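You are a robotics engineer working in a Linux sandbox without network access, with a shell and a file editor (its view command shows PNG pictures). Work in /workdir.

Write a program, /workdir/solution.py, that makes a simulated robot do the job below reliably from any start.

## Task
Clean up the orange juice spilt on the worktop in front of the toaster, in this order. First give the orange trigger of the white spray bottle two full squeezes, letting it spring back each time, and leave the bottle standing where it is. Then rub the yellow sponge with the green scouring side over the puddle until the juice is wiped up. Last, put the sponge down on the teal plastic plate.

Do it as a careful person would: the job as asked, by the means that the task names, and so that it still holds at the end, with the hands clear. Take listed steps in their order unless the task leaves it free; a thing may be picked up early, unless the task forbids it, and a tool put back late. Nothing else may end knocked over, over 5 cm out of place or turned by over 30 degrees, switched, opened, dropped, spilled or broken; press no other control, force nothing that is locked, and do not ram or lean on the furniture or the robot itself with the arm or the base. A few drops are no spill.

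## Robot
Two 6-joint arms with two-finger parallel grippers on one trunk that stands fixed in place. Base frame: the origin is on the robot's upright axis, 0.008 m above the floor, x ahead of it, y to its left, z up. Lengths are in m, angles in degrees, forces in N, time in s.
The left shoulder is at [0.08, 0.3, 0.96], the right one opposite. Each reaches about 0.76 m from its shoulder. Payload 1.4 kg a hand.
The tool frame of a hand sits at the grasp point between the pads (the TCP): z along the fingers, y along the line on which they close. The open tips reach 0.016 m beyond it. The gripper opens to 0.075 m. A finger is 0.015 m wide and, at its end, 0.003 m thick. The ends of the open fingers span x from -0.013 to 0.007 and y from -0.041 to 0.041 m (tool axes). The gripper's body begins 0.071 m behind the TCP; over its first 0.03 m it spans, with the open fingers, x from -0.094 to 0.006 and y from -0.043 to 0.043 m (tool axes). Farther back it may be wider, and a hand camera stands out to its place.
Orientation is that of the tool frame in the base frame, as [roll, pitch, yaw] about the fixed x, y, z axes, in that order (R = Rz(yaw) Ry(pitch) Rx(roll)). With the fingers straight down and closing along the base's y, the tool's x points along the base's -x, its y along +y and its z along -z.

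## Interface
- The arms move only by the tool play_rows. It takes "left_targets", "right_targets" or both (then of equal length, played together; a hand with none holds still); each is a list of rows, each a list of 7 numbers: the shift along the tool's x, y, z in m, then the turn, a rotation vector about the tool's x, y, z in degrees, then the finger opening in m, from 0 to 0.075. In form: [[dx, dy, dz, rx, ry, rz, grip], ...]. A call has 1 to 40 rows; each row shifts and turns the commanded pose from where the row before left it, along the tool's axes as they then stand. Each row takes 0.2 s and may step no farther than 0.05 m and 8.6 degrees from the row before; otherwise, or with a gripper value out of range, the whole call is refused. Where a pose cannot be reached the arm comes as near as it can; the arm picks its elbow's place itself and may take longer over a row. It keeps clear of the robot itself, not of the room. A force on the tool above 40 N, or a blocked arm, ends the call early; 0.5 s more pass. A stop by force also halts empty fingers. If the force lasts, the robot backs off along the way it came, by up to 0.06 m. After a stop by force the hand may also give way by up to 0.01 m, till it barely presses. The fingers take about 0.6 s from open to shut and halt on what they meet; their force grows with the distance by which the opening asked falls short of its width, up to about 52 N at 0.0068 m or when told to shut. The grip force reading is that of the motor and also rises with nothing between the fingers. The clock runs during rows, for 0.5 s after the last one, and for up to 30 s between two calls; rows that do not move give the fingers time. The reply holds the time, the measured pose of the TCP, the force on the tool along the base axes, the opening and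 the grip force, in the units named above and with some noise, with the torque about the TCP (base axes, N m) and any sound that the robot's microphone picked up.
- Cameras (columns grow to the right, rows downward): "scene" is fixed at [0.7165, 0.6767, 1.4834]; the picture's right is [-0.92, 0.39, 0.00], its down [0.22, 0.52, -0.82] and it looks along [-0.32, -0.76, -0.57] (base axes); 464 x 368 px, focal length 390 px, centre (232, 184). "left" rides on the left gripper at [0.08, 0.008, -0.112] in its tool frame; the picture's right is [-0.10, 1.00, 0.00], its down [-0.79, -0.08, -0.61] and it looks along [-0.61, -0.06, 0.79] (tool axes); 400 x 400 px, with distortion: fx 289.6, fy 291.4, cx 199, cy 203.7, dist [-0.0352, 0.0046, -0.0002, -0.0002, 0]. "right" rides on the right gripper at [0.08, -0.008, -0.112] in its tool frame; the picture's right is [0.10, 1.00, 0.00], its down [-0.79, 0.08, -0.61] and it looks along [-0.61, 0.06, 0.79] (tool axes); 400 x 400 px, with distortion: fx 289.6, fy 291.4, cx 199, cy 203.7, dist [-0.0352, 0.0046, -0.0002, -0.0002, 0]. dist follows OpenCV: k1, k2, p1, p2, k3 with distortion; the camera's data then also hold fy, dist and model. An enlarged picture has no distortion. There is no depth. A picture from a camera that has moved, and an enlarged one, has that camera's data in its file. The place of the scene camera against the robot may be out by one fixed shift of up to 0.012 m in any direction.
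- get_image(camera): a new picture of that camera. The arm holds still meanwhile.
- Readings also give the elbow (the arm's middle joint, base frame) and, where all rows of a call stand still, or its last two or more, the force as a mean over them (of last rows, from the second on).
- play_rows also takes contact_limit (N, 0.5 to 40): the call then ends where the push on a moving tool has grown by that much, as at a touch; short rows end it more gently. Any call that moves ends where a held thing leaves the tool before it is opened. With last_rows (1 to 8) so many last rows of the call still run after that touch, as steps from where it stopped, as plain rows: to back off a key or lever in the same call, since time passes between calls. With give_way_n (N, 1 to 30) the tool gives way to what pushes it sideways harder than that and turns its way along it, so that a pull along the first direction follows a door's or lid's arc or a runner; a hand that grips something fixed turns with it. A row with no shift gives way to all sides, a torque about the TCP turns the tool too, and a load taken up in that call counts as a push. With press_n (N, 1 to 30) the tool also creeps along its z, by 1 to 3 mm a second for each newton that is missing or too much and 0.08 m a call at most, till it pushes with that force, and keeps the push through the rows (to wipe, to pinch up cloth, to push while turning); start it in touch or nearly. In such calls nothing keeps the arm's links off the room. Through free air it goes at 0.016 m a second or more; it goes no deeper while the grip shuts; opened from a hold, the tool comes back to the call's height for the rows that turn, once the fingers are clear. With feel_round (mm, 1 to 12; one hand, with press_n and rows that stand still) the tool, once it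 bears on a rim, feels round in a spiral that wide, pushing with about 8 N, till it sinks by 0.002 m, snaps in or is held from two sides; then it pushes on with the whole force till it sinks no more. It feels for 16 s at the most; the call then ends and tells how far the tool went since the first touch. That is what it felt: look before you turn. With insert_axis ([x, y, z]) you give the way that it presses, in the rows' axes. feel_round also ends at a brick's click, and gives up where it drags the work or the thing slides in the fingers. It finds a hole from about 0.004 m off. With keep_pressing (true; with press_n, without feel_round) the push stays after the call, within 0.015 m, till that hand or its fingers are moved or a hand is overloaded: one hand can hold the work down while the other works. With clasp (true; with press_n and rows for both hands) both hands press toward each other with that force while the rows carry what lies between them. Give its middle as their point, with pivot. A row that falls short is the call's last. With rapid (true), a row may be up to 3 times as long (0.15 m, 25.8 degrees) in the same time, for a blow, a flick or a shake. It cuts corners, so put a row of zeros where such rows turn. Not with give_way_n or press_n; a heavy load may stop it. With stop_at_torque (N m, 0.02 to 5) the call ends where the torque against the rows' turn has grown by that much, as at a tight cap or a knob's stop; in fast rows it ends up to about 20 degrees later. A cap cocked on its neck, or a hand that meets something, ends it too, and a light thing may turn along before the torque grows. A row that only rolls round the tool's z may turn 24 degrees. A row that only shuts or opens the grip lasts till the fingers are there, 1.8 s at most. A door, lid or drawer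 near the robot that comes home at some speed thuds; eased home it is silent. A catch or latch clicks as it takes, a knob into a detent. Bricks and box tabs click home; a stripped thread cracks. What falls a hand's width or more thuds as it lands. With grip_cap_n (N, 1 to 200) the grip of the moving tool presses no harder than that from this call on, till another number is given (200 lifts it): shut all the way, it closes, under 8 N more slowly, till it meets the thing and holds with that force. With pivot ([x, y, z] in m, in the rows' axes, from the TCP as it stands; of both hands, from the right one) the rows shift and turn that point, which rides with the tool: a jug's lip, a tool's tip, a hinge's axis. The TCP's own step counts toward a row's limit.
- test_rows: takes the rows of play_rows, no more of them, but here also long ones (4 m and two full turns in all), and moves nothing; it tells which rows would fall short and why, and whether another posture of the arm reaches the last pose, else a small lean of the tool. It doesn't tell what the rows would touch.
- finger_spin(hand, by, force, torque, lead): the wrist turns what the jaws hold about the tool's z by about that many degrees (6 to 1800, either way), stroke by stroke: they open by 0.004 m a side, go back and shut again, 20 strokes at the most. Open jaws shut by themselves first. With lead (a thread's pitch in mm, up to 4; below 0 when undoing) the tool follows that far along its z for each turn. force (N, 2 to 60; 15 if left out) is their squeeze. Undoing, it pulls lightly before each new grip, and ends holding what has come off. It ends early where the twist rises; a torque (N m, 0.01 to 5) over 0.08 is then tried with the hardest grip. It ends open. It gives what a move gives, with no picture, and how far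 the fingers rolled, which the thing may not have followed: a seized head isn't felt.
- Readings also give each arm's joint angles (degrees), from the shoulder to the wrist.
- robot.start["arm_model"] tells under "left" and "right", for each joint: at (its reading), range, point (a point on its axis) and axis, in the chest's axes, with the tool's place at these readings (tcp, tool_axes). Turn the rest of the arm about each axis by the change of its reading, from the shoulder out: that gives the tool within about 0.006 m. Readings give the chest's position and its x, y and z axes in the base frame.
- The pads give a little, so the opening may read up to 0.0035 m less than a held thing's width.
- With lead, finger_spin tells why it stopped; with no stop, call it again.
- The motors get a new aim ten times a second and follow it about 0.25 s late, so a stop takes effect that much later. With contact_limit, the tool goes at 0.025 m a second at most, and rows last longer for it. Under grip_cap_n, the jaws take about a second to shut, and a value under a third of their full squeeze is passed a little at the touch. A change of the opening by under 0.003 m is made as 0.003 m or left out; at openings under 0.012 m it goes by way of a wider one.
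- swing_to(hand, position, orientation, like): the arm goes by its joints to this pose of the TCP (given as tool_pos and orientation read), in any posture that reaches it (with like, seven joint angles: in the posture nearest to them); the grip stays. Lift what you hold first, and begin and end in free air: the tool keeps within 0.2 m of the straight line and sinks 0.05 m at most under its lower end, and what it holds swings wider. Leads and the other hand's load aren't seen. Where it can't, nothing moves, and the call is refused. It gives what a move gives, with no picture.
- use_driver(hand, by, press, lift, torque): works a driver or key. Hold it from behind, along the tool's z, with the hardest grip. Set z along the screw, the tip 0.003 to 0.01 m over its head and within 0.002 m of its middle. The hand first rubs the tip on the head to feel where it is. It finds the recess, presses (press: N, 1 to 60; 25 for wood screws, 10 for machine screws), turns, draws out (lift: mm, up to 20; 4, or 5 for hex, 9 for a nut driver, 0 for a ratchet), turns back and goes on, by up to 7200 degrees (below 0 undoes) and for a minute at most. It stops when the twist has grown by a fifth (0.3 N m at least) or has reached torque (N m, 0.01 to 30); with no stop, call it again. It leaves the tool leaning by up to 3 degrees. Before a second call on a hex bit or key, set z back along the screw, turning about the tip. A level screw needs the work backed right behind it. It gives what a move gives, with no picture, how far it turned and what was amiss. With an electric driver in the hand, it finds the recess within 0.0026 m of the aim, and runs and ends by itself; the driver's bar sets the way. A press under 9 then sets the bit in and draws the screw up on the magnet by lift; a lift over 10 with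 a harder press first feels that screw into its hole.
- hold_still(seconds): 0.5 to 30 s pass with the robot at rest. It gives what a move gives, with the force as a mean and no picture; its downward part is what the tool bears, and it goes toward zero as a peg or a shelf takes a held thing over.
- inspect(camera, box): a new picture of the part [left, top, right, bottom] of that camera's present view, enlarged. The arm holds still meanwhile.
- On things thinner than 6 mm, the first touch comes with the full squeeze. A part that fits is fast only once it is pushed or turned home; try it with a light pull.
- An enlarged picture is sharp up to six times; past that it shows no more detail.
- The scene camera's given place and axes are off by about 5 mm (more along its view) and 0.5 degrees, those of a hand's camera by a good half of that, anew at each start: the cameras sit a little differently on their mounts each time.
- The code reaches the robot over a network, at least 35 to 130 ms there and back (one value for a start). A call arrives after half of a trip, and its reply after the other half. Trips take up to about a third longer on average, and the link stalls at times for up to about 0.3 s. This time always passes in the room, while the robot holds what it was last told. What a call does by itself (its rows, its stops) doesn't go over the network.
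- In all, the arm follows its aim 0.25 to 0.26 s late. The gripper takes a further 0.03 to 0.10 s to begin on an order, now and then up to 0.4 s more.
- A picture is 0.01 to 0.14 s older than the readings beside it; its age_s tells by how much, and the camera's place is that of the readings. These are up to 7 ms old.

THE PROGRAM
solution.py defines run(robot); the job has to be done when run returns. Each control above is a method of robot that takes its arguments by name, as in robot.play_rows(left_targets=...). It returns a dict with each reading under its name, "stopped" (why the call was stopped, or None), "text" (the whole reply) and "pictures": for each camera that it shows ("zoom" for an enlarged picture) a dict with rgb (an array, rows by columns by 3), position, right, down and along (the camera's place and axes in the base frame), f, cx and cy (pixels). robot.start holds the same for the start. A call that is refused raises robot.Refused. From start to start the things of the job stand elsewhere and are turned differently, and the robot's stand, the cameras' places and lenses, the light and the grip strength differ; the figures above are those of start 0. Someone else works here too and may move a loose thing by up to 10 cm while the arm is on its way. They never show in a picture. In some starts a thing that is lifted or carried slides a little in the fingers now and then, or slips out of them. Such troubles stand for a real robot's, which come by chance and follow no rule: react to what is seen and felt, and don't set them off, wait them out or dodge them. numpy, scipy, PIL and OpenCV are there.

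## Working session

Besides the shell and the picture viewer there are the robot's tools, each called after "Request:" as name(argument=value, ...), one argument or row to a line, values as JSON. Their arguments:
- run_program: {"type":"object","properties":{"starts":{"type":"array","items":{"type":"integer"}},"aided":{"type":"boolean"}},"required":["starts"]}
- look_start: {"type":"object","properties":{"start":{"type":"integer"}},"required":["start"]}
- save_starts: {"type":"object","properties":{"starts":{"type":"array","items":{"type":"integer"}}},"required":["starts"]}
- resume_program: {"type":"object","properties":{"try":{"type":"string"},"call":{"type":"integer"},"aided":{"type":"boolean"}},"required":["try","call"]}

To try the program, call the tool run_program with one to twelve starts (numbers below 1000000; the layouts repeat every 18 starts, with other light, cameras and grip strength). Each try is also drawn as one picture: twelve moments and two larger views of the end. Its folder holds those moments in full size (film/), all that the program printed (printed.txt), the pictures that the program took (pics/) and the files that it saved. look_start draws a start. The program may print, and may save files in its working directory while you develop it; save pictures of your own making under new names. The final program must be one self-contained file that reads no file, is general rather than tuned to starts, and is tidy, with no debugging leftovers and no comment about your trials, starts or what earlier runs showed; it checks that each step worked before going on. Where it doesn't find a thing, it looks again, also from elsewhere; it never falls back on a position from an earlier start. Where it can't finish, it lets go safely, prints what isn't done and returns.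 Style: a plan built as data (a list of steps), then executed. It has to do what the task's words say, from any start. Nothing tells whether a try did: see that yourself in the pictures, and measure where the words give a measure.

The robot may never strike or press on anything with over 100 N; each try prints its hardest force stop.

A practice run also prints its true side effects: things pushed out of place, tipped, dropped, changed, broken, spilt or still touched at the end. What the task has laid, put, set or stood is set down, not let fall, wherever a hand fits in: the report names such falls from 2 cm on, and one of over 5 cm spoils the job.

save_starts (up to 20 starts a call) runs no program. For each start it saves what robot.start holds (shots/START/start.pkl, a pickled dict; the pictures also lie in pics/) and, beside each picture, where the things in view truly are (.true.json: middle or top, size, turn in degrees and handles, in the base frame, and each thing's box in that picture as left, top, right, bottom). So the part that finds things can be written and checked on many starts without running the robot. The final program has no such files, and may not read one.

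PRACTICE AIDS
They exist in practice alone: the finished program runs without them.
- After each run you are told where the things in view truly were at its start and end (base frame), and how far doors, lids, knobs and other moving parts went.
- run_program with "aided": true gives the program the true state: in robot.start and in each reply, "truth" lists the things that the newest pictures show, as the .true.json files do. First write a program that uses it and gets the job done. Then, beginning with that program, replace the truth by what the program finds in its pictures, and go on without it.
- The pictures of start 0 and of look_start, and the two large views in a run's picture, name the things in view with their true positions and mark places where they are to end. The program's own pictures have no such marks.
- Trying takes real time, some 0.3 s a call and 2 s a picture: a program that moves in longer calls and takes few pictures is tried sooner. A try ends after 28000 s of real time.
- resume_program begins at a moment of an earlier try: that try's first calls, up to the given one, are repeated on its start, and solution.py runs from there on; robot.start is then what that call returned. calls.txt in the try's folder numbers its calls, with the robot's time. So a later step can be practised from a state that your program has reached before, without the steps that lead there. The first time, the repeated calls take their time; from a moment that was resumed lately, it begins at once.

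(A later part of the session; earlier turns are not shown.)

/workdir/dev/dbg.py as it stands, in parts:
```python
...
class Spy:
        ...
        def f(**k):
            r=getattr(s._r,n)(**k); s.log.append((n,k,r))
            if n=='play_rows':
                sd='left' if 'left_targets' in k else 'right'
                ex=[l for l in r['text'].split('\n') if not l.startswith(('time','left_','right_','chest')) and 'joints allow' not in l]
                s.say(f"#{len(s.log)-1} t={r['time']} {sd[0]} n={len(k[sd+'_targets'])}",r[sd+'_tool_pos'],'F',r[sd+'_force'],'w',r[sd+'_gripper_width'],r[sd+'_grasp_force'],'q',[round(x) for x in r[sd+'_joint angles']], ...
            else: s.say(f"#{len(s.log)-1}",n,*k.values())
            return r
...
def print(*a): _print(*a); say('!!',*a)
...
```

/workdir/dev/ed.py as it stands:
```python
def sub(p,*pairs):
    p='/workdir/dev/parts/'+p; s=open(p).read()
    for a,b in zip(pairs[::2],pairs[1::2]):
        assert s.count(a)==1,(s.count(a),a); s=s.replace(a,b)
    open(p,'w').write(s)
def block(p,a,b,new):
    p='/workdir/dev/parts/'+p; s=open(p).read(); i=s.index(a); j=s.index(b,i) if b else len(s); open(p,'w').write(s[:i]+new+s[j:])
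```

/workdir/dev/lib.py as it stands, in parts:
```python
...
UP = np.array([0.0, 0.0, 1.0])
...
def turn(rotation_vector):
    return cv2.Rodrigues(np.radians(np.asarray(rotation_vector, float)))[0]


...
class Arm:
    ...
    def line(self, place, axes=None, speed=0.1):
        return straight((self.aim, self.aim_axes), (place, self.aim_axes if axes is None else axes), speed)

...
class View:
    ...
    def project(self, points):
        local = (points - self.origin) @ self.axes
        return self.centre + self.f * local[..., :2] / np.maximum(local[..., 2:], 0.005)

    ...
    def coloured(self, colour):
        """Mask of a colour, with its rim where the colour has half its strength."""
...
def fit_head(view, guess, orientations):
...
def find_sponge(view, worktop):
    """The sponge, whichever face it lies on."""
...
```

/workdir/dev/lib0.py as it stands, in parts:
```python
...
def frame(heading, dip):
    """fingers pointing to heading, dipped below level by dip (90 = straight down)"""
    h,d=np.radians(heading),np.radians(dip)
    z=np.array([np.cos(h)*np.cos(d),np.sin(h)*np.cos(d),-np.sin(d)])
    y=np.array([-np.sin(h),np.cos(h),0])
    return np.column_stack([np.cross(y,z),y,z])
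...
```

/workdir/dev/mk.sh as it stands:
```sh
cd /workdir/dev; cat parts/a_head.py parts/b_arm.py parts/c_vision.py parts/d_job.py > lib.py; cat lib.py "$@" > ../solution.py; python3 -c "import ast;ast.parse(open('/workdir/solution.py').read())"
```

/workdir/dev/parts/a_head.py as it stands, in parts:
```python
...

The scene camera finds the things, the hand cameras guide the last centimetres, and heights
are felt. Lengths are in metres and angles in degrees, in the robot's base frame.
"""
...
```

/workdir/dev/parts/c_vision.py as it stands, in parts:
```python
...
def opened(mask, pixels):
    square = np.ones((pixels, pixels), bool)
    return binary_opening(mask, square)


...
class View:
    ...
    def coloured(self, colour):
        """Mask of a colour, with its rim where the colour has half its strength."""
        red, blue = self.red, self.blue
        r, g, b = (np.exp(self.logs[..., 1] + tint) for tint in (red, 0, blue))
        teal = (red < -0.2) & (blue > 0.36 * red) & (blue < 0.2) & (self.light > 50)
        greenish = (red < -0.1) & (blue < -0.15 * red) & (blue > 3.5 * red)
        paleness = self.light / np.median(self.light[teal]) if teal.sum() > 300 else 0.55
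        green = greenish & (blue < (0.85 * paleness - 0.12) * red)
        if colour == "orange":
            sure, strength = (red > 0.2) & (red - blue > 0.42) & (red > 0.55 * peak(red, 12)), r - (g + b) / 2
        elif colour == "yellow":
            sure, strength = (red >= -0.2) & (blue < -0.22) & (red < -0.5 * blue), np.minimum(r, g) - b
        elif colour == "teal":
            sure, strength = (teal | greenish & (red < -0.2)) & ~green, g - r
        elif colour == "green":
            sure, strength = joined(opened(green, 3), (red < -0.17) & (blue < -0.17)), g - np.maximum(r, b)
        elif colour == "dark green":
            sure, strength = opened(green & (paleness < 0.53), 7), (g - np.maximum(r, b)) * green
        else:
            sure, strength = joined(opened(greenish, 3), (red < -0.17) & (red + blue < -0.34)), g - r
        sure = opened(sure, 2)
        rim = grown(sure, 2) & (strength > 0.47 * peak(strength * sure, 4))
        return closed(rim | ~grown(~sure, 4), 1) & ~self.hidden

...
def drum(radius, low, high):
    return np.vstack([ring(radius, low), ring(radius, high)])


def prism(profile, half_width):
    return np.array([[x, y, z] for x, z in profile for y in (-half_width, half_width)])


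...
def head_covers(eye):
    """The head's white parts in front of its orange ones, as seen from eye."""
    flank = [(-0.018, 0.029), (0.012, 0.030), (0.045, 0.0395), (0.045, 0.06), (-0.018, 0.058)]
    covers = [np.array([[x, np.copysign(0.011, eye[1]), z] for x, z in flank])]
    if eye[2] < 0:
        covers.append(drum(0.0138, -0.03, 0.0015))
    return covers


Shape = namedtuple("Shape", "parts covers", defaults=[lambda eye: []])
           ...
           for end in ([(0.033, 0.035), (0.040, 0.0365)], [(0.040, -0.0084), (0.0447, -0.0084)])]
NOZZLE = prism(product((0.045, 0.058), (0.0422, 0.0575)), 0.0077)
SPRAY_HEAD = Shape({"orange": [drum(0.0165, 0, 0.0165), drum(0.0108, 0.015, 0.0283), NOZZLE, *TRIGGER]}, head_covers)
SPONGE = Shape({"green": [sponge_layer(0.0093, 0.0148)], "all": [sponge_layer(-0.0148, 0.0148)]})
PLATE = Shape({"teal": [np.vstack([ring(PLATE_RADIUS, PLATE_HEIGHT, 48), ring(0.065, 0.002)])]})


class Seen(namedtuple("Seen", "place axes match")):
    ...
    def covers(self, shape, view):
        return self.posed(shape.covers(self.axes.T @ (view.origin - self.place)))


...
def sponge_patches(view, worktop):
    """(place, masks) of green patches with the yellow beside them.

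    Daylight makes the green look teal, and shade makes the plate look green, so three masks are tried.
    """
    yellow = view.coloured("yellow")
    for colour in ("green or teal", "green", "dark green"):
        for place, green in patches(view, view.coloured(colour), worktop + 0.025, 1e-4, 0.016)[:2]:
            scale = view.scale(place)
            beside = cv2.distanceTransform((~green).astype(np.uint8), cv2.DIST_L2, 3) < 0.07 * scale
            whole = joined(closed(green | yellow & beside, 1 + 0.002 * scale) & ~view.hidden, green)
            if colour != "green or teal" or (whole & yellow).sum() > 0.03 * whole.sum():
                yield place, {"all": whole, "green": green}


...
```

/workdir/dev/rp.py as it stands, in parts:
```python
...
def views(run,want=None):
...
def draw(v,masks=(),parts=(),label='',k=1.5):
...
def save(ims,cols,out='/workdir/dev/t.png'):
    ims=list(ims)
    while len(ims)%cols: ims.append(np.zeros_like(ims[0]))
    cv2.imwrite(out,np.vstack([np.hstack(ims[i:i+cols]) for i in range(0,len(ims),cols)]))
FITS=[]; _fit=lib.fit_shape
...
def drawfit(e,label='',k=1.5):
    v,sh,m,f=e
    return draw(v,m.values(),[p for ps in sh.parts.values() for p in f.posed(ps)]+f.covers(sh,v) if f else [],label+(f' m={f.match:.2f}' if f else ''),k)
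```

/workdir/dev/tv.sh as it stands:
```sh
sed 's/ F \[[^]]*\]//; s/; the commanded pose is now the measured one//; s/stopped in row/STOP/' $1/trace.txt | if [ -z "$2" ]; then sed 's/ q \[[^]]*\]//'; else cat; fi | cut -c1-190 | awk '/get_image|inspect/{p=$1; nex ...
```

View /workdir/runs/018_start1101/film.png

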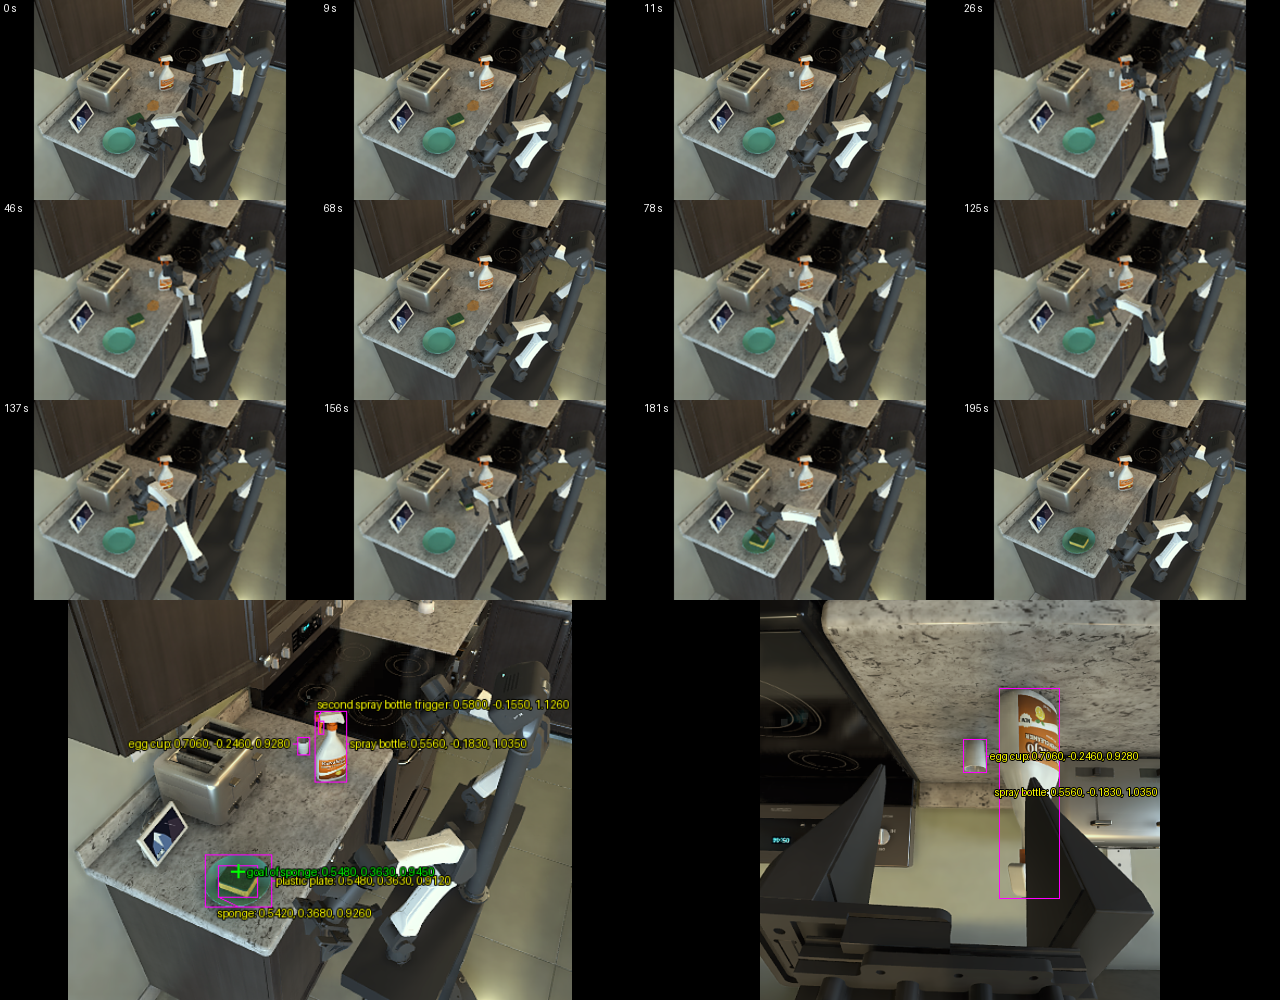

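```bash
cd /workdir/dev; cat rp.py; cat q6.py; cat q7.py; cat tile.py; ls ../runs/018_start700107/pics | head -80; sh tv.sh ../runs/018_start700107 q | cut -c1-200 | head -90
```

```text
import pickle,sys,glob
import lib
from lib import *
np.set_printoptions(suppress=True,linewidth=220,precision=4)
class RR:
    def __init__(s,L): s.start=L[0][2]
    def get_image(s,**k): return s.cur
    inspect=get_image
def views(run,want=None):
    L=pickle.load(open(glob.glob(f'/workdir/runs/{run}')[0]+'/log.pkl','rb')); r=RR(L); arms=[Arm(r,'left'),Arm(r,'right')]; cast={}
    for i,(n,k,rep) in enumerate(L):
        if want is not None and i>max(want): break
        if n=='play_rows':
            for a in arms: a.read(rep)
        if n in('get_image','inspect'):
            r.cur=rep; c=k['camera']; box=k.get('box')
            if want is not None and i not in want and (box or c=='scene' and not any(0<w-i<5 for w in want)): continue
            v=SceneView(r,arms,box,cast.get(c) if box else None) if c=='scene' else HandView(arms[c=='right'],box,cast.get(c) if box else None)
            cast[c]=v.cast; v.rep=rep
            if want is None or i in want: yield i,v
def thing(r,name): return next((t for t in r.get('truth') or [] if t['name'].endswith(name)),None)
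def draw(v,masks=(),parts=(),label='',k=1.5):
    im=np.clip((np.exp(v.logs)-8)*1.15,0,255).astype(np.uint8)[...,::-1].copy(); im[v.hidden]//=2
    im=cv2.resize(im,None,fx=k,fy=k,interpolation=cv2.INTER_CUBIC)
    for m,c in zip(masks,[(255,255,0),(255,0,255),(0,255,0)]):
        for p in v.outline(m,5000): im[int((p[1]+.5)*k),int((p[0]+.5)*k)]=c
    for p in parts:
        px=(v.project(p)+.5)*k; cv2.polylines(im,[cv2.convexHull(px.astype(np.int32))],True,(0,0,255),1)
    c=np.zeros((int(400*k),int(400*k),3),np.uint8); o=(im.shape[1]-c.shape[1])//2; im=im[:,o:o+c.shape[1]]; c[:im.shape[0]]=im
    cv2.putText(c,label,(3,16),0,.55,(0,255,0),1); return c
def save(ims,cols,out='/workdir/dev/t.png'):
    ims=list(ims)
    while len(ims)%cols: ims.append(np.zeros_like(ims[0]))
    cv2.imwrite(out,np.vstack([np.hstack(ims[i:i+cols]) for i in range(0,len(ims),cols)]))
FITS=[]; _fit=lib.fit_shape
def spy(view,shape,masks,guess,ors,*a,**k):
    g=lib.GOOD_MATCH; lib.GOOD_MATCH=-1; f=_fit(view,shape,masks,guess,ors,*a,**k); lib.GOOD_MATCH=g
    FITS.append((view,shape,masks,f)); return f if f and f.match>g else None
lib.fit_shape=spy
def drawfit(e,label='',k=1.5):
    v,sh,m,f=e
    return draw(v,m.values(),[p for ps in sh.parts.values() for p in f.posed(ps)]+f.covers(sh,v) if f else [],label+(f' m={f.match:.2f}' if f else ''),k)
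from rp import *
import re,os
ims=[]
for run in sorted(os.listdir('/workdir/runs')):
    if run[:3] not in sys.argv[1:]: continue
    T=open(f'/workdir/runs/{run}/trace.txt').read().split('\n'); want={}
    for a,b in zip(T,T[1:]):
        m=re.match(r'#(\d+) (get_image|inspect)',a); k=re.match(r'   > fit (spray bottle) (.) \[(.*?)\] yaw (\S+) up \[(.*?)\] m (\S+)',b)
        if m and k: want[int(m[1])]=k
    out=[]
    for i,v in views(run,sorted(want)):
        k=want[i]
        if k[2]=='S': prev=Seen(np.array([float(x) for x in k[3].split()]),turn(UP*float(k[4])),1)
        FITS.clear(); s=fit_head(v,prev.place,[turn(UP*prev.heading)]); f=FITS[0][3]
        tip=v.silhouette(f.posed(TRIGGER[1:]))&~v.hidden
        out.append(f'{k[2]}{i}:{k[6]}>{f.match:.2f}/{f.heading:.0f}/{v.coloured("orange")[tip].mean():.1f}'); prev=s or prev
        if f.match<.8: ims.append(drawfit(FITS[0],f'{run} {i}',1))
    print(run,*out)
save(ims[:16],4)
from rp import *
import re,os
ims=[]
for run in sorted(os.listdir('/workdir/runs')):
    if run[:3] not in sys.argv[1:]: continue
    T=open(f'/workdir/runs/{run}/trace.txt').read().split('\n'); want={}; wt=None
    for a,b in zip(T,T[1:]):
        m=re.match(r'#(\d+) (get_image|inspect)',a); k=re.match(r'   > fit (sponge|plate) (.) \[(.*?)\] yaw (\S+) up \[(.*?)\] m (\S+)',b)
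        if m and k: want[int(m[1])]=k
        if m and k and k[1]=='plate' and wt is None and float(k[6])>.95: wt=float(k[3].split()[2])
    out=[]
    for i,v in views(run,sorted(want)):
        k=want[i]; v.enlarged=lambda *a:v
        FITS.clear(); s=(find_sponge if k[1]=='sponge' else find_plate)(v,wt or .91)
        F=[e for e in FITS if e[3]]; e=max(F,key=lambda e:e[3].match) if F else None; m=e[3].match if e else 0
        out.append(f'{k[1][0]}{k[2]}{i}:{k[6]}>{m:.2f}'+(f'({len(FITS)})' if len(FITS)>1 else ''))
        if m<.85: ims.append(drawfit(e,f'{run} {i}',1) if e else draw(v,k=1))
    print(run,*out)
if ims: save(ims[:16],4)
import sys,cv2,numpy as np,glob,os
out=sys.argv[1]; cols=int(sys.argv[2]); sz=int(sys.argv[3]); fs=sys.argv[4:]
ims=[]
for f in fs:
    im=cv2.imread(f); h,w=im.shape[:2]; k=sz/max(h,w); im=cv2.resize(im,(int(w*k),int(h*k)),interpolation=cv2.INTER_AREA if k<1 else cv2.INTER_CUBIC)
    c=np.zeros((sz,sz,3),np.uint8); c[:im.shape[0],:im.shape[1]]=im
    p=f.split('/'); lab=(p[-3].split('_')[-1][5:]+' ' if len(p)>2 else '')+p[-1][:-4]
    cv2.putText(c,lab,(3,14),0,0.45,(0,255,0),1); ims.append(c)
while len(ims)%cols: ims.append(np.zeros_like(ims[0]))
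cv2.imwrite(out,np.vstack([np.hstack(ims[i:i+cols]) for i in range(0,len(ims),cols)]))
000_left.json
000_left.png
000_right.json
000_right.png
000_scene.json
000_scene.png
006_scene.json
006_scene.png
007_zoom.json
007_zoom.png
009_scene.json
009_scene.png
010_zoom.json
010_zoom.png
011_scene.json
011_scene.png
012_zoom.json
012_zoom.png
013_zoom.json
013_zoom.png
014_zoom.json
014_zoom.png
015_zoom.json
015_zoom.png
016_zoom.json
016_zoom.png
019_scene.json
019_scene.png
020_zoom.json
020_zoom.png
021_zoom.json
021_zoom.png
022_zoom.json
022_zoom.png
023_zoom.json
023_zoom.png
024_zoom.json
024_zoom.png
026_left.json
026_left.png
027_zoom.json
027_zoom.png
028_scene.json
028_scene.png
030_scene.json
030_scene.png
031_zoom.json
031_zoom.png
032_zoom.json
032_zoom.png
033_zoom.json
033_zoom.png
034_zoom.json
034_zoom.png
035_zoom.json
035_zoom.png
038_scene.json
038_scene.png
039_zoom.json
039_zoom.png
040_zoom.json
040_zoom.png
041_zoom.json
041_zoom.png
042_zoom.json
042_zoom.png
043_zoom.json
043_zoom.png
045_left.json
045_left.png
046_zoom.json
046_zoom.png
049_left.json
049_left.png
052_left.json
052_left.png
055_left.json
055_left.png
057_left.json
057_left.png
== raise the hands out of the way
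#1 t=1.0 l n=2 [0.2232, 0.4505, 1.0336] w 0.0749 0.1 q [-36, -2, 0, 95, 88, 90, -36]   
#2 t=3.4 l n=9 [0.3087, 0.3007, 1.0987] w 0.0749 0.1 q [0, -30, 0, 108, 58, 90, 0]   
#3 t=5.0 r n=5 [0.2852, -0.2976, 0.9573] w 0.0749 0.1 q [0, 0, 0, 110, 70, 90, 0]   
#4 t=8.8 r n=16 [0.1846, -0.5156, 1.097] w 0.0749 0.0 q [-60, -30, 0, 108, 58, 90, 0]   
== find the plate, the spray bottle and the juice
#6   > fit plate S [0.4809 0.3382 0.9184] yaw -0.7 up [-0.01  0.    1.  ] m 0.99  0.0s |   
#7 t=10.5 r n=4 [0.2361, -0.477, 1.0976] w 0.0749 0.1 q [-45, -30, 0, 108, 58, 90, 0]   
#9   > fit plate S [0.4806 0.3378 0.9187] yaw -0.4 up [-0.01  0.    1.  ] m 0.99  0.0s |   
#11   > fit spray bottle S [ 0.5058 -0.2585  1.1232] yaw 52.5 up [-0.  0.  1.] m 0.55  1.2s |   
#12   > fit spray bottle S [ 0.5062 -0.2584  1.1228] yaw 52.5 up [-0.  0.  1.] m 0.55  1.2s |   
#13   > fit spray bottle S [ 0.3434 -0.3128  1.1301] yaw 40.2 up [-0.01  0.01  1.  ] m 0.4  1.5s |   
#14   > fit spray bottle S [ 0.3121 -0.1886  1.1446] yaw -105.3 up [-0. -0.  1.] m 0.4  1.2s |   
#15   > fit spray bottle S [ 0.5063 -0.2584  1.1227] yaw 52.4 up [-0.  0.  1.] m 0.55  1.1s |   
#16 t=19.8 l n=6 [0.2943, 0.2144, 1.1063] w 0.0749 0.1 q [20, -30, 0, 106, 59, 90, 0]   
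#18   > fit spray bottle S [ 0.5064 -0.2583  1.1227] yaw 52.5 up [-0.  0.  1.] m 0.55  1.1s |   
#19   > fit spray bottle S [ 0.5065 -0.2582  1.1225] yaw 52.5 up [-0.  0.  1.] m 0.56  1.1s |   
#20   > fit spray bottle S [ 0.3394 -0.3139  1.1345] yaw 44.6 up [-0.    0.01  1.  ] m 0.37  1.3s |   
#21   > fit spray bottle S [ 0.3124 -0.1885  1.1438] yaw -105.1 up [-0.   -0.01  1.  ] m 0.4  1.0s |   
#22   > fit spray bottle S [ 0.5059 -0.2585  1.123 ] yaw 52.4 up [-0.  0.  1.] m 0.55  1.0s |   
#24   > fit spray bottle H [ 0.5077 -0.254   1.1054] yaw 58.2 up [-0.    0.01  1.  ] m 0.94 pad [-333.8  108.   -16.6] 1.0s |   
== bring a hand to the spray head
#26 t=29.2 r n=4 [0.1849, -0.5157, 1.1083] w 0.0749 0.0 q [-60, -30, 0, 105, 60, 90, 0]   
#28   > fit spray bottle S [ 0.5063 -0.2583  1.1227] yaw 52.5 up [-0.  0.  1.] m 0.55  1.3s |   
#29   > fit spray bottle S [ 0.5065 -0.2582  1.1225] yaw 52.5 up [-0.  0.  1.] m 0.56  1.0s |   
#30   > fit spray bottle S [ 0.3478 -0.3268  1.1154] yaw 60.5 up [-0.01  0.    1.  ] m 0.34  1.2s |   
#31   > fit spray bottle S [ 0.3125 -0.1882  1.1439] yaw -105.2 up [-0. -0.  1.] m 0.41  1.0s |   
#32   > fit spray bottle S [ 0.5058 -0.2586  1.1231] yaw 52.4 up [-0.  0.  1.] m 0.55  1.0s |   
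#33 t=36.3 l n=1 [0.2942, 0.2141, 1.1063] w 0.0749 0.1 q [20, -30, 0, 106, 59, 90, 0]   
#35   > fit spray bottle S [ 0.5063 -0.2583  1.1227] yaw 52.5 up [-0.  0.  1.] m 0.55  1.1s |   
#36   > fit spray bottle S [ 0.5065 -0.2582  1.1225] yaw 52.5 up [-0.  0.  1.] m 0.56  1.1s |   
#37   > fit spray bottle S [ 0.3476 -0.3269  1.1155] yaw 60.5 up [-0.01  0.    1.  ] m 0.34  1.0s |   
#38   > fit spray bottle S [ 0.3131 -0.188   1.1431] yaw -105.0 up [-0. -0.  1.] m 0.37  1.1s |   
#39   > fit spray bottle S [ 0.5056 -0.2587  1.1233] yaw 52.4 up [-0.  0.  1.] m 0.55  1.0s |   
#41   > fit spray bottle H [ 0.5076 -0.2541  1.1054] yaw 58.2 up [-0.    0.01  1.  ] m 0.94 pad [-395.   131.4   -6.3] 1.2s |   
#42 t=52.9 l n=39 [0.4195, -0.1837, 1.0905] w 0.0749 0.0 q [61, 27, 0, 99, -46, 118, -4]   
#43   > fit spray bottle H [ 0.5355 -0.2591  1.1218] yaw 55.0 up [-0.01  0.    1.  ] m 0.89 pad [ -4.6 130.7 -28.4] 0.2s |   
#44 t=55.9 l n=9 [0.5138, -0.2165, 1.1081] w 0.0749 0.1 q [53, 44, 0, 69, -32, 109, -4]   
#45 t=56.7 l n=1 [0.5097, -0.2219, 1.108] w 0.0749 0.4 q [54, 44, 0, 69, -31, 108, -3]   
#46   > fit spray bottle H [ 0.5285 -0.2583  1.123 ] yaw 52.3 up [-0.02  0.01  1.  ] m 0.93 pad [ 17.6  29.4 -13.3] 0.2s |   
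== put the fingers round the trigger
#47 t=58.6 l n=3 [0.5309, -0.2421, 1.1104] w 0.0749 0.1 q [53, 51, 0, 55, -26, 105, -3]   
#48   > fit spray bottle H [ 0.5318 -0.2556  1.1245] yaw 52.4 up [-0.02  0.02  1.  ] m 0.91 pad [ 10.3   1.4 -12.7] 0.2s |   
#49 t=60.1 l n=1 [0.5364, -0.2383, 1.1103] w 0.0749 0.0 q [52, 52, 0, 55, -26, 104, -2]   
#50   > fit spray bottle H [ 0.5319 -0.2557  1.1239] yaw 51.7 up [-0.03  0.03  1.  ] m 0.89 pad [ 16.6  -0.1 -12.2] 0.2s |   
== give the trigger its first squeeze
#51 t=63.2 l n=4 [0.5334, -0.242, 1.1091] w 0.0495 32.4 q [52, 52, 0, 55, -26, 103, -1] {'grip_cap_n': 38}  ['heard: click']
#52 t=64.8 l n=4 [0.5352, -0.2401, 1.1096] w 0.0749 0.1 q [52, 52, 0, 55, -26, 104, -2]   
== let the trigger spring back
#53 t=65.6 l n=1 [0.5359, -0.2386, 1.1101] w 0.0749 0.1 q [52, 52, 0, 56, -28, 103, -3]   
#54   > fit spray bottle H [ 0.532  -0.2524  1.1235] yaw 51.8 up [-0.02  0.03  1.  ] m 0.9 pad [ 13.4  -2.  -11.9] 0.2s |   
== give the trigger its second squeeze
#55 t=68.8 l n=4 [0.5345, -0.2405, 1.1088] w 0.0491 33.0 q [52, 52, 0, 56, -28, 103, -2] {'grip_cap_n': 38}  ['heard: click']
#56 t=70.9 l n=4 [0.5347, -0.2402, 1.1087] w 0.0745 0.0 q [52, 52, 0, 56, -28, 103, -1]   
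== let the trigger spring back
#57 t=71.7 l n=1 [0.5377, -0.2367, 1.1026] w 0.0745 0.0 q [52, 51, 0, 57, -28, 103, -3]   
#58 t=72.5 l n=1 [0.5362, -0.236, 1.1029] w 0.0745 0.1 q [52, 51, 0, 58, -28, 103, -2]   
#59 t=73.3 l n=1 [0.5361, -0.2357, 1.108] w 0.0745 0.0 q [52, 51, 0, 57, -27, 103, -2]   
#60   > fit spray bottle H [ 0.5332 -0.2508  1.1249] yaw 51.2 up [-0.    0.02  1.  ] m 0.93 pad [ 13.8  -0.5 -15.4] 0.2s |   
== leave the bottle standing
#61 t=75.7 l n=6 [0.4576, -0.1866, 1.0998] w 0.0745 0.0 q [56, 30, 0, 92, -41, 111, -4]   
#62 t=84.3 l n=40 [0.3108, 0.2836, 1.1086] w 0.0745 0.0 q [4, -29, 0, 104, 60, 90, 0]   
#63 t=85.3 l n=2 [0.3112, 0.2999, 1.1097] w 0.0745 0.0 q [0, -29, 0, 104, 60, 90, 0]   
#65   > fit spray bottle S [ 0.5084 -0.2543  1.1226] yaw 51.1 up [-0.  0.  1.] m 0.53  0.9s |   
#66   > fit spray bottle S [ 0.5081 -0.2545  1.1229] yaw 51.2 up [-0.  0.  1.] m 0.53  1.0s |   
#67   > fit spray bottle S [ 0.3339 -0.315   1.1374] yaw 39.1 up [-0.    0.01  1.  ] m 0.41  1.1s |   
#68   > fit spray bottle S [ 0.3122 -0.1886  1.1442] yaw -104.9 up [-0.   -0.01  1.  ] m 0.37  1.1s |   
#69   > fit spray bottle S [ 0.5065 -0.2553  1.1241] yaw 51.1 up [-0.  0.  1.] m 0.53  0.9s |   
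#70 t=92.6 l n=5 [0.2955, 0.2142, 1.11] w 0.0745 0.1 q [20, -30, 0, 105, 60, 90, 0]   
#72   > fit spray bottle S [ 0.5085 -0.2542  1.1225] yaw 51.2 up [-0.  0.  1.] m 0.53  0.9s |   
#73   > fit spray bottle S [ 0.5076 -0.2547  1.1233] yaw 51.2 up [-0.  0.  1.] m 0.53  1.1s |   
#74   > fit spray bottle S [ 0.3335 -0.3152  1.1379] yaw 39.1 up [-0.  0.  1.] m 0.41  1.1s |   
#75   > fit spray bottle S [ 0.3125 -0.1885  1.1438] yaw -105.0 up [-0.   -0.01  1.  ] m 0.36  1.1s |   
#76   > fit spray bottle S [ 0.5063 -0.2554  1.1243] yaw 51.1 up [-0.  0.  1.] m 0.53  1.1s |   
#78   > fit spray bottle H [ 0.5107 -0.2519  1.105 ] yaw 56.9 up [0.   0.01 1.  ] m 0.94 pad [274.4 429.2   5.5] 1.2s |   
== get the juice into a hand camera's view
#79 t=105.5 r n=23 [0.2778, -0.1793, 1.108] w 0.0749 0.0 q [29, -30, 0, 105, 60, 90, 0]   
#81   > stains [(11758, [0.517, -0.041], [0.087, 0.115]), (67, [0.517, 0.101], [0.01, 0.013])] expected [ 0.4934 -0.0599  0.9187]
== pick up the sponge
#82 t=107.7 l n=5 [0.311, 0.3011, 1.1089] w 0.0745 0.1 q [0, -29, 0, 105, 60, 90, 0]   
#84   > fit plate S [0.4802 0.3372 0.9192] yaw -0.1 up [-0.01  0.    1.  ] m 0.99  0.0s |   
#86 t=109.9 l n=6 [0.2954, 0.2161, 1.1072] w 0.0745 0.1 q [19, -30, 0, 105, 60, 89, -1]   
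#89   > fit sponge H [0.5148 0.1162 0.9151] yaw 44.0 up [ 0.04 -0.01  1.  ] m 0.96  0.2s |   
#90 t=113.2 l n=9 [0.455, 0.1446, 1.0376] w 0.0745 0.0 q [22, 4, 0, 95, 37, 90, 0]   
#91   > fit sponge H [0.5157 0.1192 0.9234] yaw 44.0 up [ 0.04 -0.01  1.  ] m 0.96  0.1s |   
     tips [-25.8  57.7  96.6] [0.5198 0.1186 0.9259]
#92 t=116.4 l n=10 [0.4999, 0.0985, 0.9761] w 0.0745 0.0 q [32, 45, 0, 45, 80, 125, 72]   
#93   > fit sponge H [0.5151 0.1224 0.9289] yaw 45.4 up [ 0.04 -0.01  1.  ] m 0.97  0.1s |   
     tips [-23.7  -4.9  31.2] [0.5164 0.1219 0.9291]
#94 t=118.3 l n=3 [0.5089, 0.1132, 0.9604] w 0.0745 0.0 q [30, 45, 0, 48, 77, 125, 72]   
```

```bash
cd /workdir/dev; cat > q8.py <<'E'
from rp import *
ims=[]
for i,v in views('018_start700107',[10,11,85]):
    if i==11:
        FITS.clear(); fit_head(v,np.array([.5058,-.2585,1.123]),[turn(UP*52)]); ims.append(drawfit(FITS[0],'11'))
    else: ims.append(draw(v,[v.coloured('yellow'),v.coloured('green or teal'),v.coloured('green')],label=str(i))); print(v.cast)
for i,v in views('018_start1101',[69,79]):
    v.enlarged=lambda *a:v
    FITS.clear(); find_sponge(v,.906); print(len(FITS),[round(e[3].match,2) for e in FITS if e[3]]); e=max((e for e in FITS if e[3]),key=lambda e:e[3].match); ims.append(drawfit(e,str(i)))
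    if i==69: ims.append(draw(v,[v.coloured('dark green'),v.coloured('teal'),v.coloured('green')],label=str(i)))
save(ims,3)
E
python3 q8.py
```

```text
(np.float32(0.1083231), np.float32(-0.046738625))
(np.float32(0.112822056), np.float32(-0.052142143))
96 [np.float64(0.4), np.float64(0.49), np.float64(0.54), np.float64(0.47), np.float64(0.26), np.float64(0.37), np.float64(0.51), np.float64(0.08), np.float64(0.26), np.float64(0.37), np.float64(0.52), np.float64(0.08), np.float64(0.25), np.float64(0.22), np.float64(0.46), np.float64(0.53), np.float64(0.27), np.float64(0.29), np.float64(0.44), np.float64(0.11), np.float64(0.26), np.float64(0.29), np.float64(0.36), np.float64(0.11), np.float64(0.4), np.float64(0.49), np.float64(0.54), np.float64(0.47), np.float64(0.26), np.float64(0.37), np.float64(0.51), np.float64(0.08), np.float64(0.26), np.float64(0.37), np.float64(0.52), np.float64(0.08), np.float64(0.25), np.float64(0.22), np.float64(0.46), np.float64(0.53), np.float64(0.27), np.float64(0.29), np.float64(0.44), np.float64(0.11), np.float64(0.26), np.float64(0.29), np.float64(0.36), np.float64(0.11), np.float64(0.4), np.float64(0.49), np.float64(0.54), np.float64(0.47), np.float64(0.26), np.float64(0.37), np.float64(0.51), np.float64(0.08), np.float64(0.26), np.float64(0.37), np.float64(0.52), np.float64(0.08), np.float64(0.25), np.float64(0.22), np.float64(0.46), np.float64(0.53), np.float64(0.27), np.float64(0.29), np.float64(0.44), np.float64(0.11), np.float64(0.26), np.float64(0.29), np.float64(0.36), np.float64(0.11), np.float64(0.4), np.float64(0.49), np.float64(0.54), np.float64(0.47), np.float64(0.26), np.float64(0.37), np.float64(0.51), np.float64(0.08), np.float64(0.26), np.float64(0.37), np.float64(0.52), np.float64(0.08), np.float64(0.25), np.float64(0.22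), np.float64(0.46), np.float64(0.53), np.float64(0.27), np.float64(0.29), np.float64(0.44), np.float64(0.11), np.float64(0.26), np.float64(0.29), np.float64(0.36), np.float64(0.11)]
2 [np.float64(0.41), np.float64(0.98)]
```

View /workdir/dev/t.png

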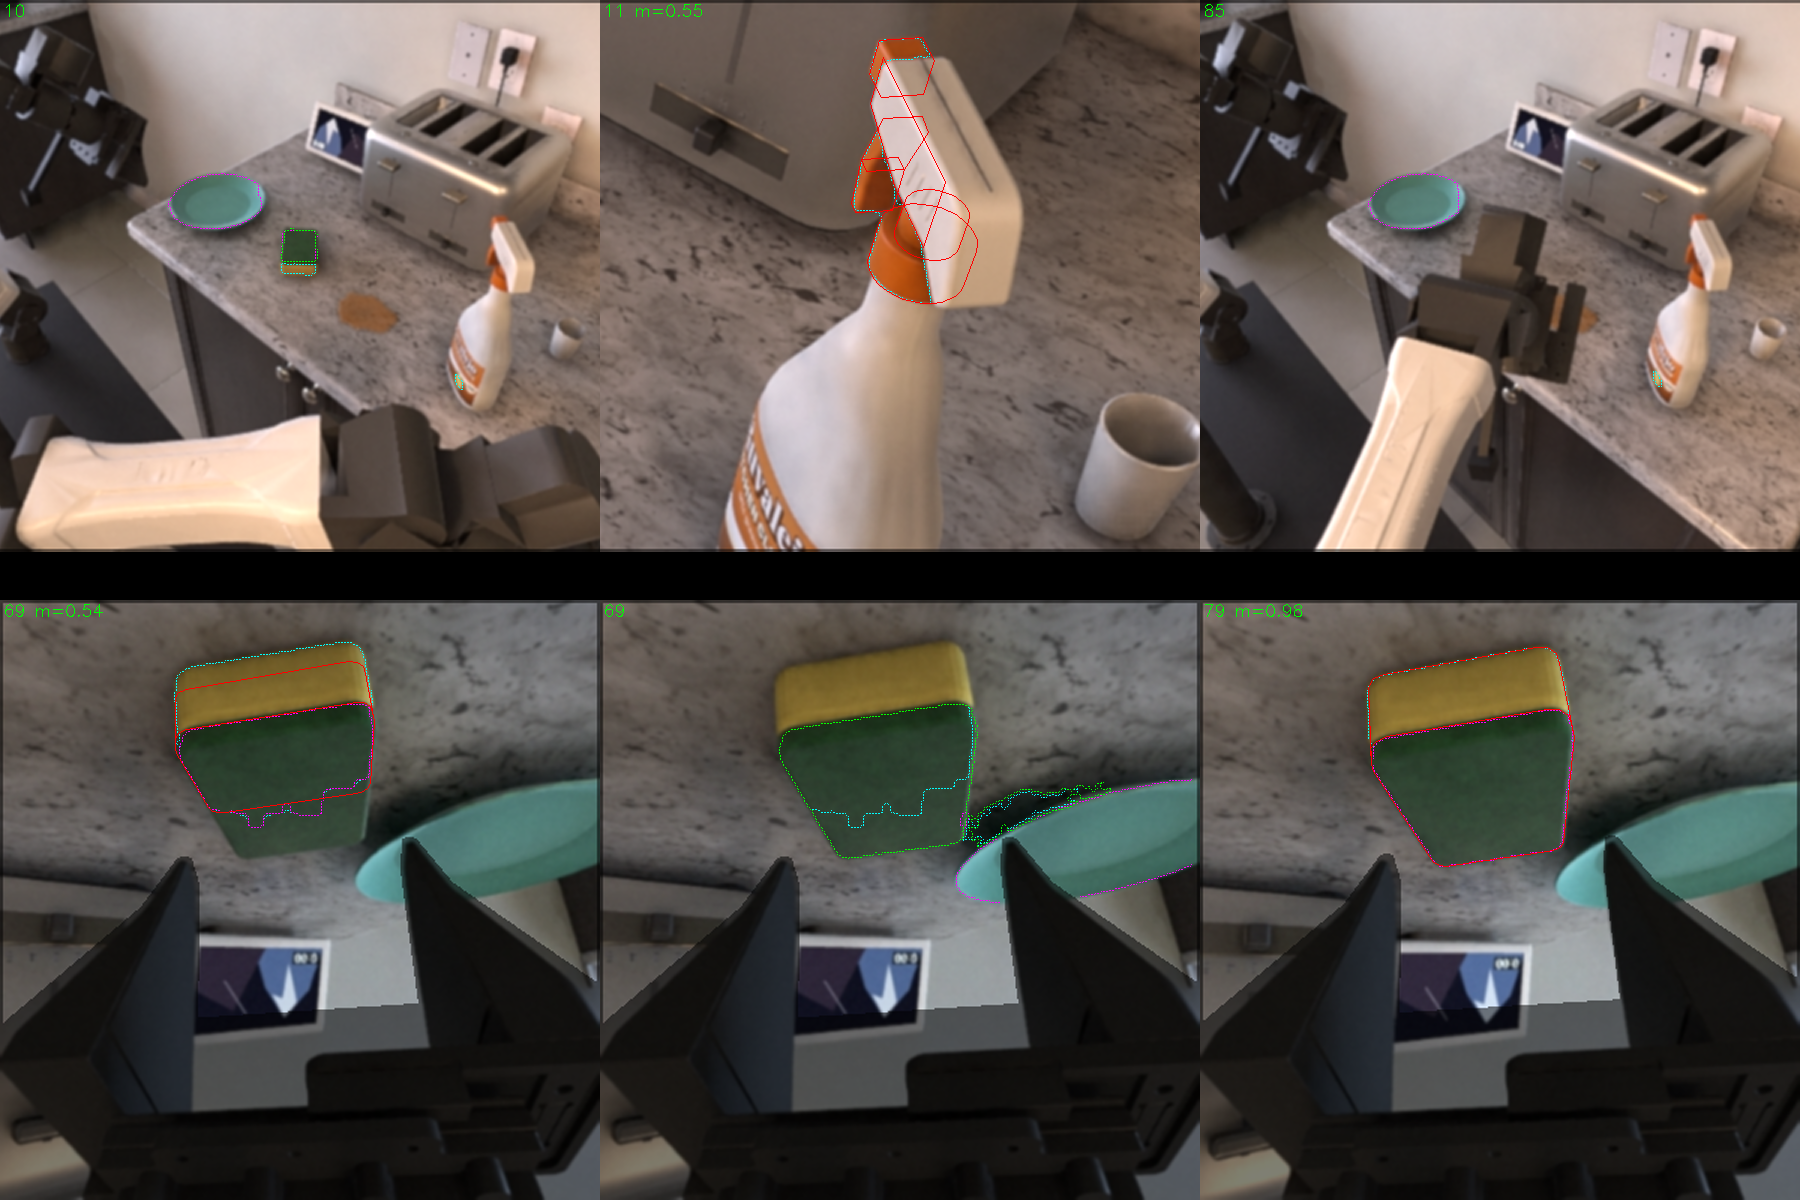

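```bash
cd /workdir/dev; for r in ../runs/018*; do echo $r $(grep -m1 'fit sponge S' $r/trace.txt | cut -c19-60) '|' $(grep  'fit sponge H' $r/trace.txt | head -1| cut -c19-60) '|' $(grep  'tips' $r/trace.txt | tail -1| cut -c1-80); done
cat > q8.py <<'E'
from rp import *
ims=[]
for run,ii,g,yaw in (('018_start700107',43,[0.5355,-0.2591,1.1218],55),('018_start700107',24,[0.5077,-0.254,1.1054],58),('018_start700107',11,[.5058,-.2585,1.123],52)):
  for i,v in views(run,[ii]):
    FITS.clear(); fit_head(v,np.array(g),[turn(UP*yaw)]); f=FITS[0][3]
    eye=f.axes.T@(v.origin-f.place); print(eye)
    X,Z=np.meshgrid(np.arange(-.075,.075,.00025),np.arange(.09,-.06,-.00025))
    P=np.stack([X,np.full_like(X,np.copysign(.011,eye[1])),Z],-1)@f.axes.T+f.place
    im=cv2.remap(np.clip(np.exp(v.logs)-8,0,255).astype(np.uint8)[...,::-1].copy(),v.project(P).astype(np.float32),None,cv2.INTER_CUBIC)
    for x in range(-70,71,10):
        cv2.line(im,(300+4*x,0),(300+4*x,599),(255,200,0) if x else (0,0,255),1); cv2.putText(im,str(x),(300+4*x,12),0,.35,(0,255,0))
    for z in range(-50,90,10):
        cv2.line(im,(0,360-4*z),(599,360-4*z),(255,200,0) if z else (0,0,255),1); cv2.putText(im,str(z),(0,358-4*z),0,.35,(0,255,0))
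    ims.append(im[:600,:600])
save(ims,3)
E
python3 q8.py
```

```text
../runs/018_start100 [0.5798 0.028 0.9057] yaw 136.4 up [0. 0. | [0.5851 0.0267 0.9225] yaw 134.5 up [-0.02 | tips [-4.9 -0.6 20.3] [0.5816 0.0274 0.9232]
../runs/018_start110 [0.5834 0.0458 0.9206] yaw 28.4 up [-0. 0 | [0.5831 0.0525 0.9115] yaw 27.4 up [ 0.05 | tips [-6.5 -0.1 20.7] [0.5876 0.055 0.9154]
../runs/018_start1101 [0.5503 0.1979 0.9055] yaw 62.5 up [ 0. | [0.5585 0.1776 0.9311] yaw 61.7 up [-0.05 | tips [-9.8 -0.7 19.4] [0.5544 0.1809 0.9207]
../runs/018_start111111 [0.5232 0.1132 0.9156] yaw 46.5 up [ 0. -0 | [0.5155 0.1218 0.9243] yaw 44.1 up [ 0.04 | tips [-7.5 0.6 19.2] [0.5165 0.1245 0.9297]
../runs/018_start2102 [0.5211 0.1511 0.9261] yaw 151.5 up [ 0. - | [0.524 0.1433 0.9214] yaw 150.7 up [ 0.06 | tips [-8.4 0.3 19.4] [0.5282 0.1439 0.9275]
../runs/018_start3103 [0.5379 0.0549 0.9291] yaw -3.3 up [ 0. -0 | [0.5303 0.0688 0.9321] yaw -6.9 up [-0.02 | tips [-5.7 0.2 21.7] [0.5263 0.066 0.9351]
../runs/018_start40104 [ 0.4301 -0.0168 0.8923] yaw 136.7 up [-0 | [ 0.4378 -0.0118 0.9206] yaw 134.6 up [-0 | tips [-6.4 1.6 21.3] [ 0.4349 -0.0118 0.9201]
../runs/018_start50105 [0.4219 0.0397 0.9275] yaw -2.2 up [-0. -0 | [0.4398 0.0307 0.934 ] yaw -2.9 up [0.03 0 | tips [-6.9 0.1 19.1] [0.4427 0.0379 0.9334]
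../runs/018_start600106 [0.4589 0.0106 0.9199] yaw 28.5 up [ 0. | [0.4696 0.0266 0.9218] yaw 28.1 up [ 0.05 | tips [-8.8 -1.7 24.9] [0.4736 0.0264 0.9319]
../runs/018_start700107 [0.4884 0.3588 0.9501] yaw -19.6 up [ 0. - | [0.5148 0.1162 0.9151] yaw 44.0 up [ 0.04 | tips [-6.4 -0.5 19.6] [0.5166 0.1244 0.9291]
../runs/018_start8108 [0.4516 0.4488 0.9094] yaw 45.6 up [ 0.01 | [0.4554 0.4447 0.9213] yaw 48.1 up [-0.01 | tips [-10.3 0.4 18.2] [0.4536 0.4503 0.9217]
../runs/018_start9109 [ 0.5611 -0.0223 0.9265] yaw 6.0 up [-0. | [0.5671 0.0005 0.9336] yaw 4.5 up [ 0.01 - | tips [-3.6 0.5 17.9] [0.566 0.0027 0.9363]
[-0.0074  0.2441 -0.1266]
[0.2644 0.5689 0.0317]
[-0.4776  0.2869  0.4833]
```

View /workdir/dev/t.png

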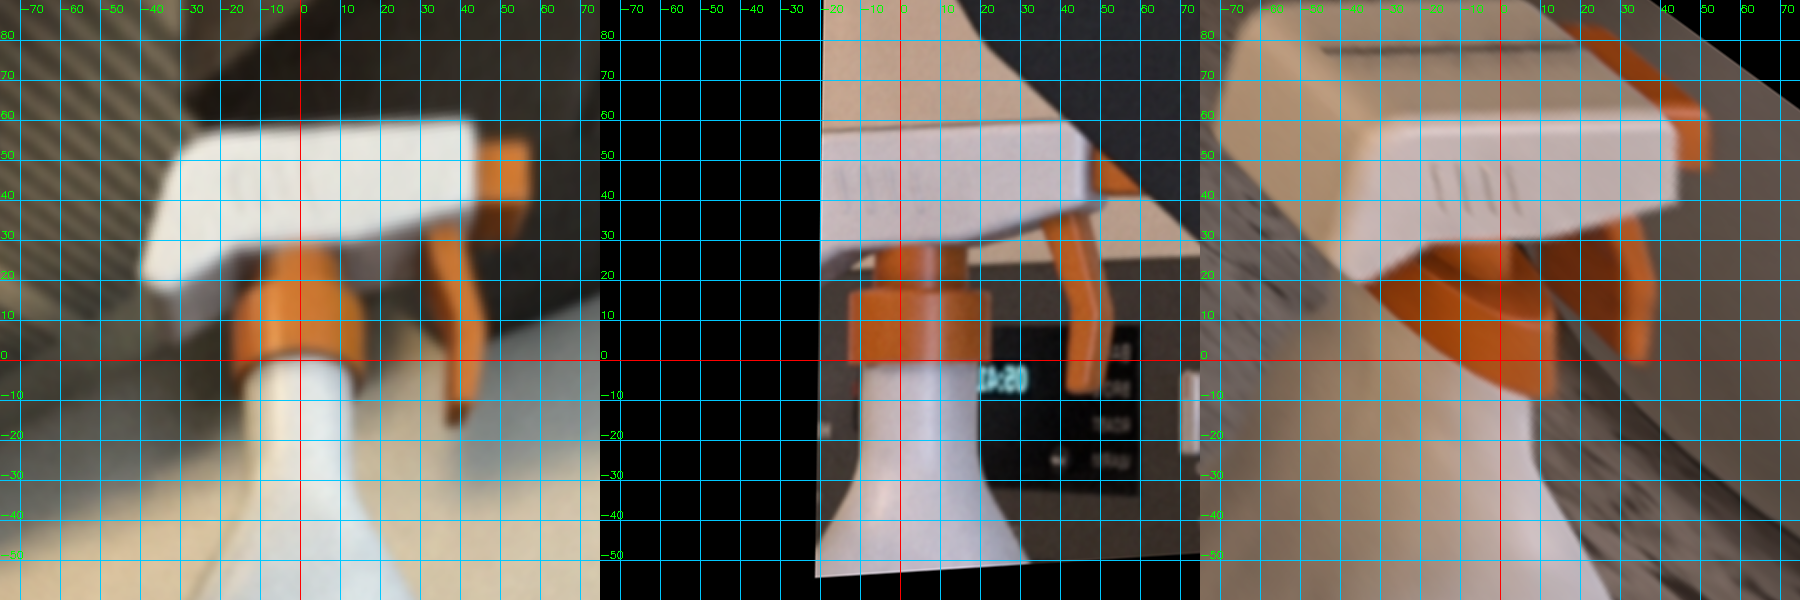

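```bash
cd /workdir/dev; cp -r parts parts_v1; python3 - <<'E'
from ed import *
sub('a_head.py','''The scene camera finds the things, the hand cameras guide the last centimetres, and heights
are felt. Lengths are in metres and angles in degrees, in the robot's base frame.''','''The scene camera finds the things and the worktop's height, and the hand cameras guide the last
centimetres. Lengths are in metres and angles in degrees, in the robot's base frame.''')
sub('c_vision.py','''    if eye[2] < 0:
        covers.append(drum(0.0138, -0.03, 0.0015))
    return covers''','''    if eye[2] < 0:
        covers.append(NECK)
    elif eye[2] > 0.06:
        covers += [HEAD_TOP, HEAD_TAIL] if eye[0] < 0 else [HEAD_TOP]
    return covers''',
'''NOZZLE = prism(product((0.045, 0.058), (0.0422, 0.0575)), 0.0077)
''','''NOZZLE = prism(product((0.045, 0.058), (0.0422, 0.0575)), 0.0077)
NECK = drum(0.0138, -0.03, 0.0015)
HEAD_TOP = prism([(-0.018, 0.058), (0.045, 0.06)], 0.011)
HEAD_TAIL = prism([(-0.018, 0.029), (-0.018, 0.058), (-0.031, 0.054), (-0.04, 0.021), (-0.034, 0.018)], 0.011)
''',
'''            sure, strength = opened(green & (paleness < 0.53), 7), (g - np.maximum(r, b)) * green
''','''            sure, strength = opened(green & (paleness < 0.53), 7), (g - np.maximum(r, b)) * green
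        elif colour == "lit green":
            sure, strength = opened(green & (paleness > 0.25), 7), (g - np.maximum(r, b)) * green
''',
'''so three masks are tried.''','''so several masks are tried.''',
'''("green or teal", "green", "dark green")''','''("green or teal", "green", "dark green", "lit green")''')
E
sh mk.sh dbg.py
cat > q8.py <<'E'
from rp import *
ims=[]
for i,v in views('018_start700107',[11]):
    FITS.clear(); fit_head(v,np.array([.5058,-.2585,1.123]),[turn(UP*y) for y in range(0,360,30)]); ims.append(drawfit(FITS[0],'11')); print(FITS[0][3])
for i,v in views('018_start1101',[69]):
    v.enlarged=lambda *a:v
    FITS.clear(); find_sponge(v,.906); print(len(FITS),[round(float(e[3].match),2) for e in FITS if e[3]]); e=max((e for e in FITS if e[3]),key=lambda e:e[3].match); ims.append(drawfit(e,str(i)))
    ims.append(draw(v,[v.coloured('lit green')],label=str(i))); print(v.light[135,280],v.light[100,180],v.light[150,330])
save(ims,3)
E
python3 q8.py
```

```text
Seen(place=array([ 0.5082, -0.2575,  1.1209]), axes=array([[ 0.6091, -0.7931, -0.0024],
       [ 0.7931,  0.6091,  0.0013],
       [ 0.0004, -0.0027,  1.    ]]), match=np.float64(0.95481220657277))
5 [0.4, 0.49, 0.54, 0.47, 0.97]
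22.572199 43.440556 97.5196
```

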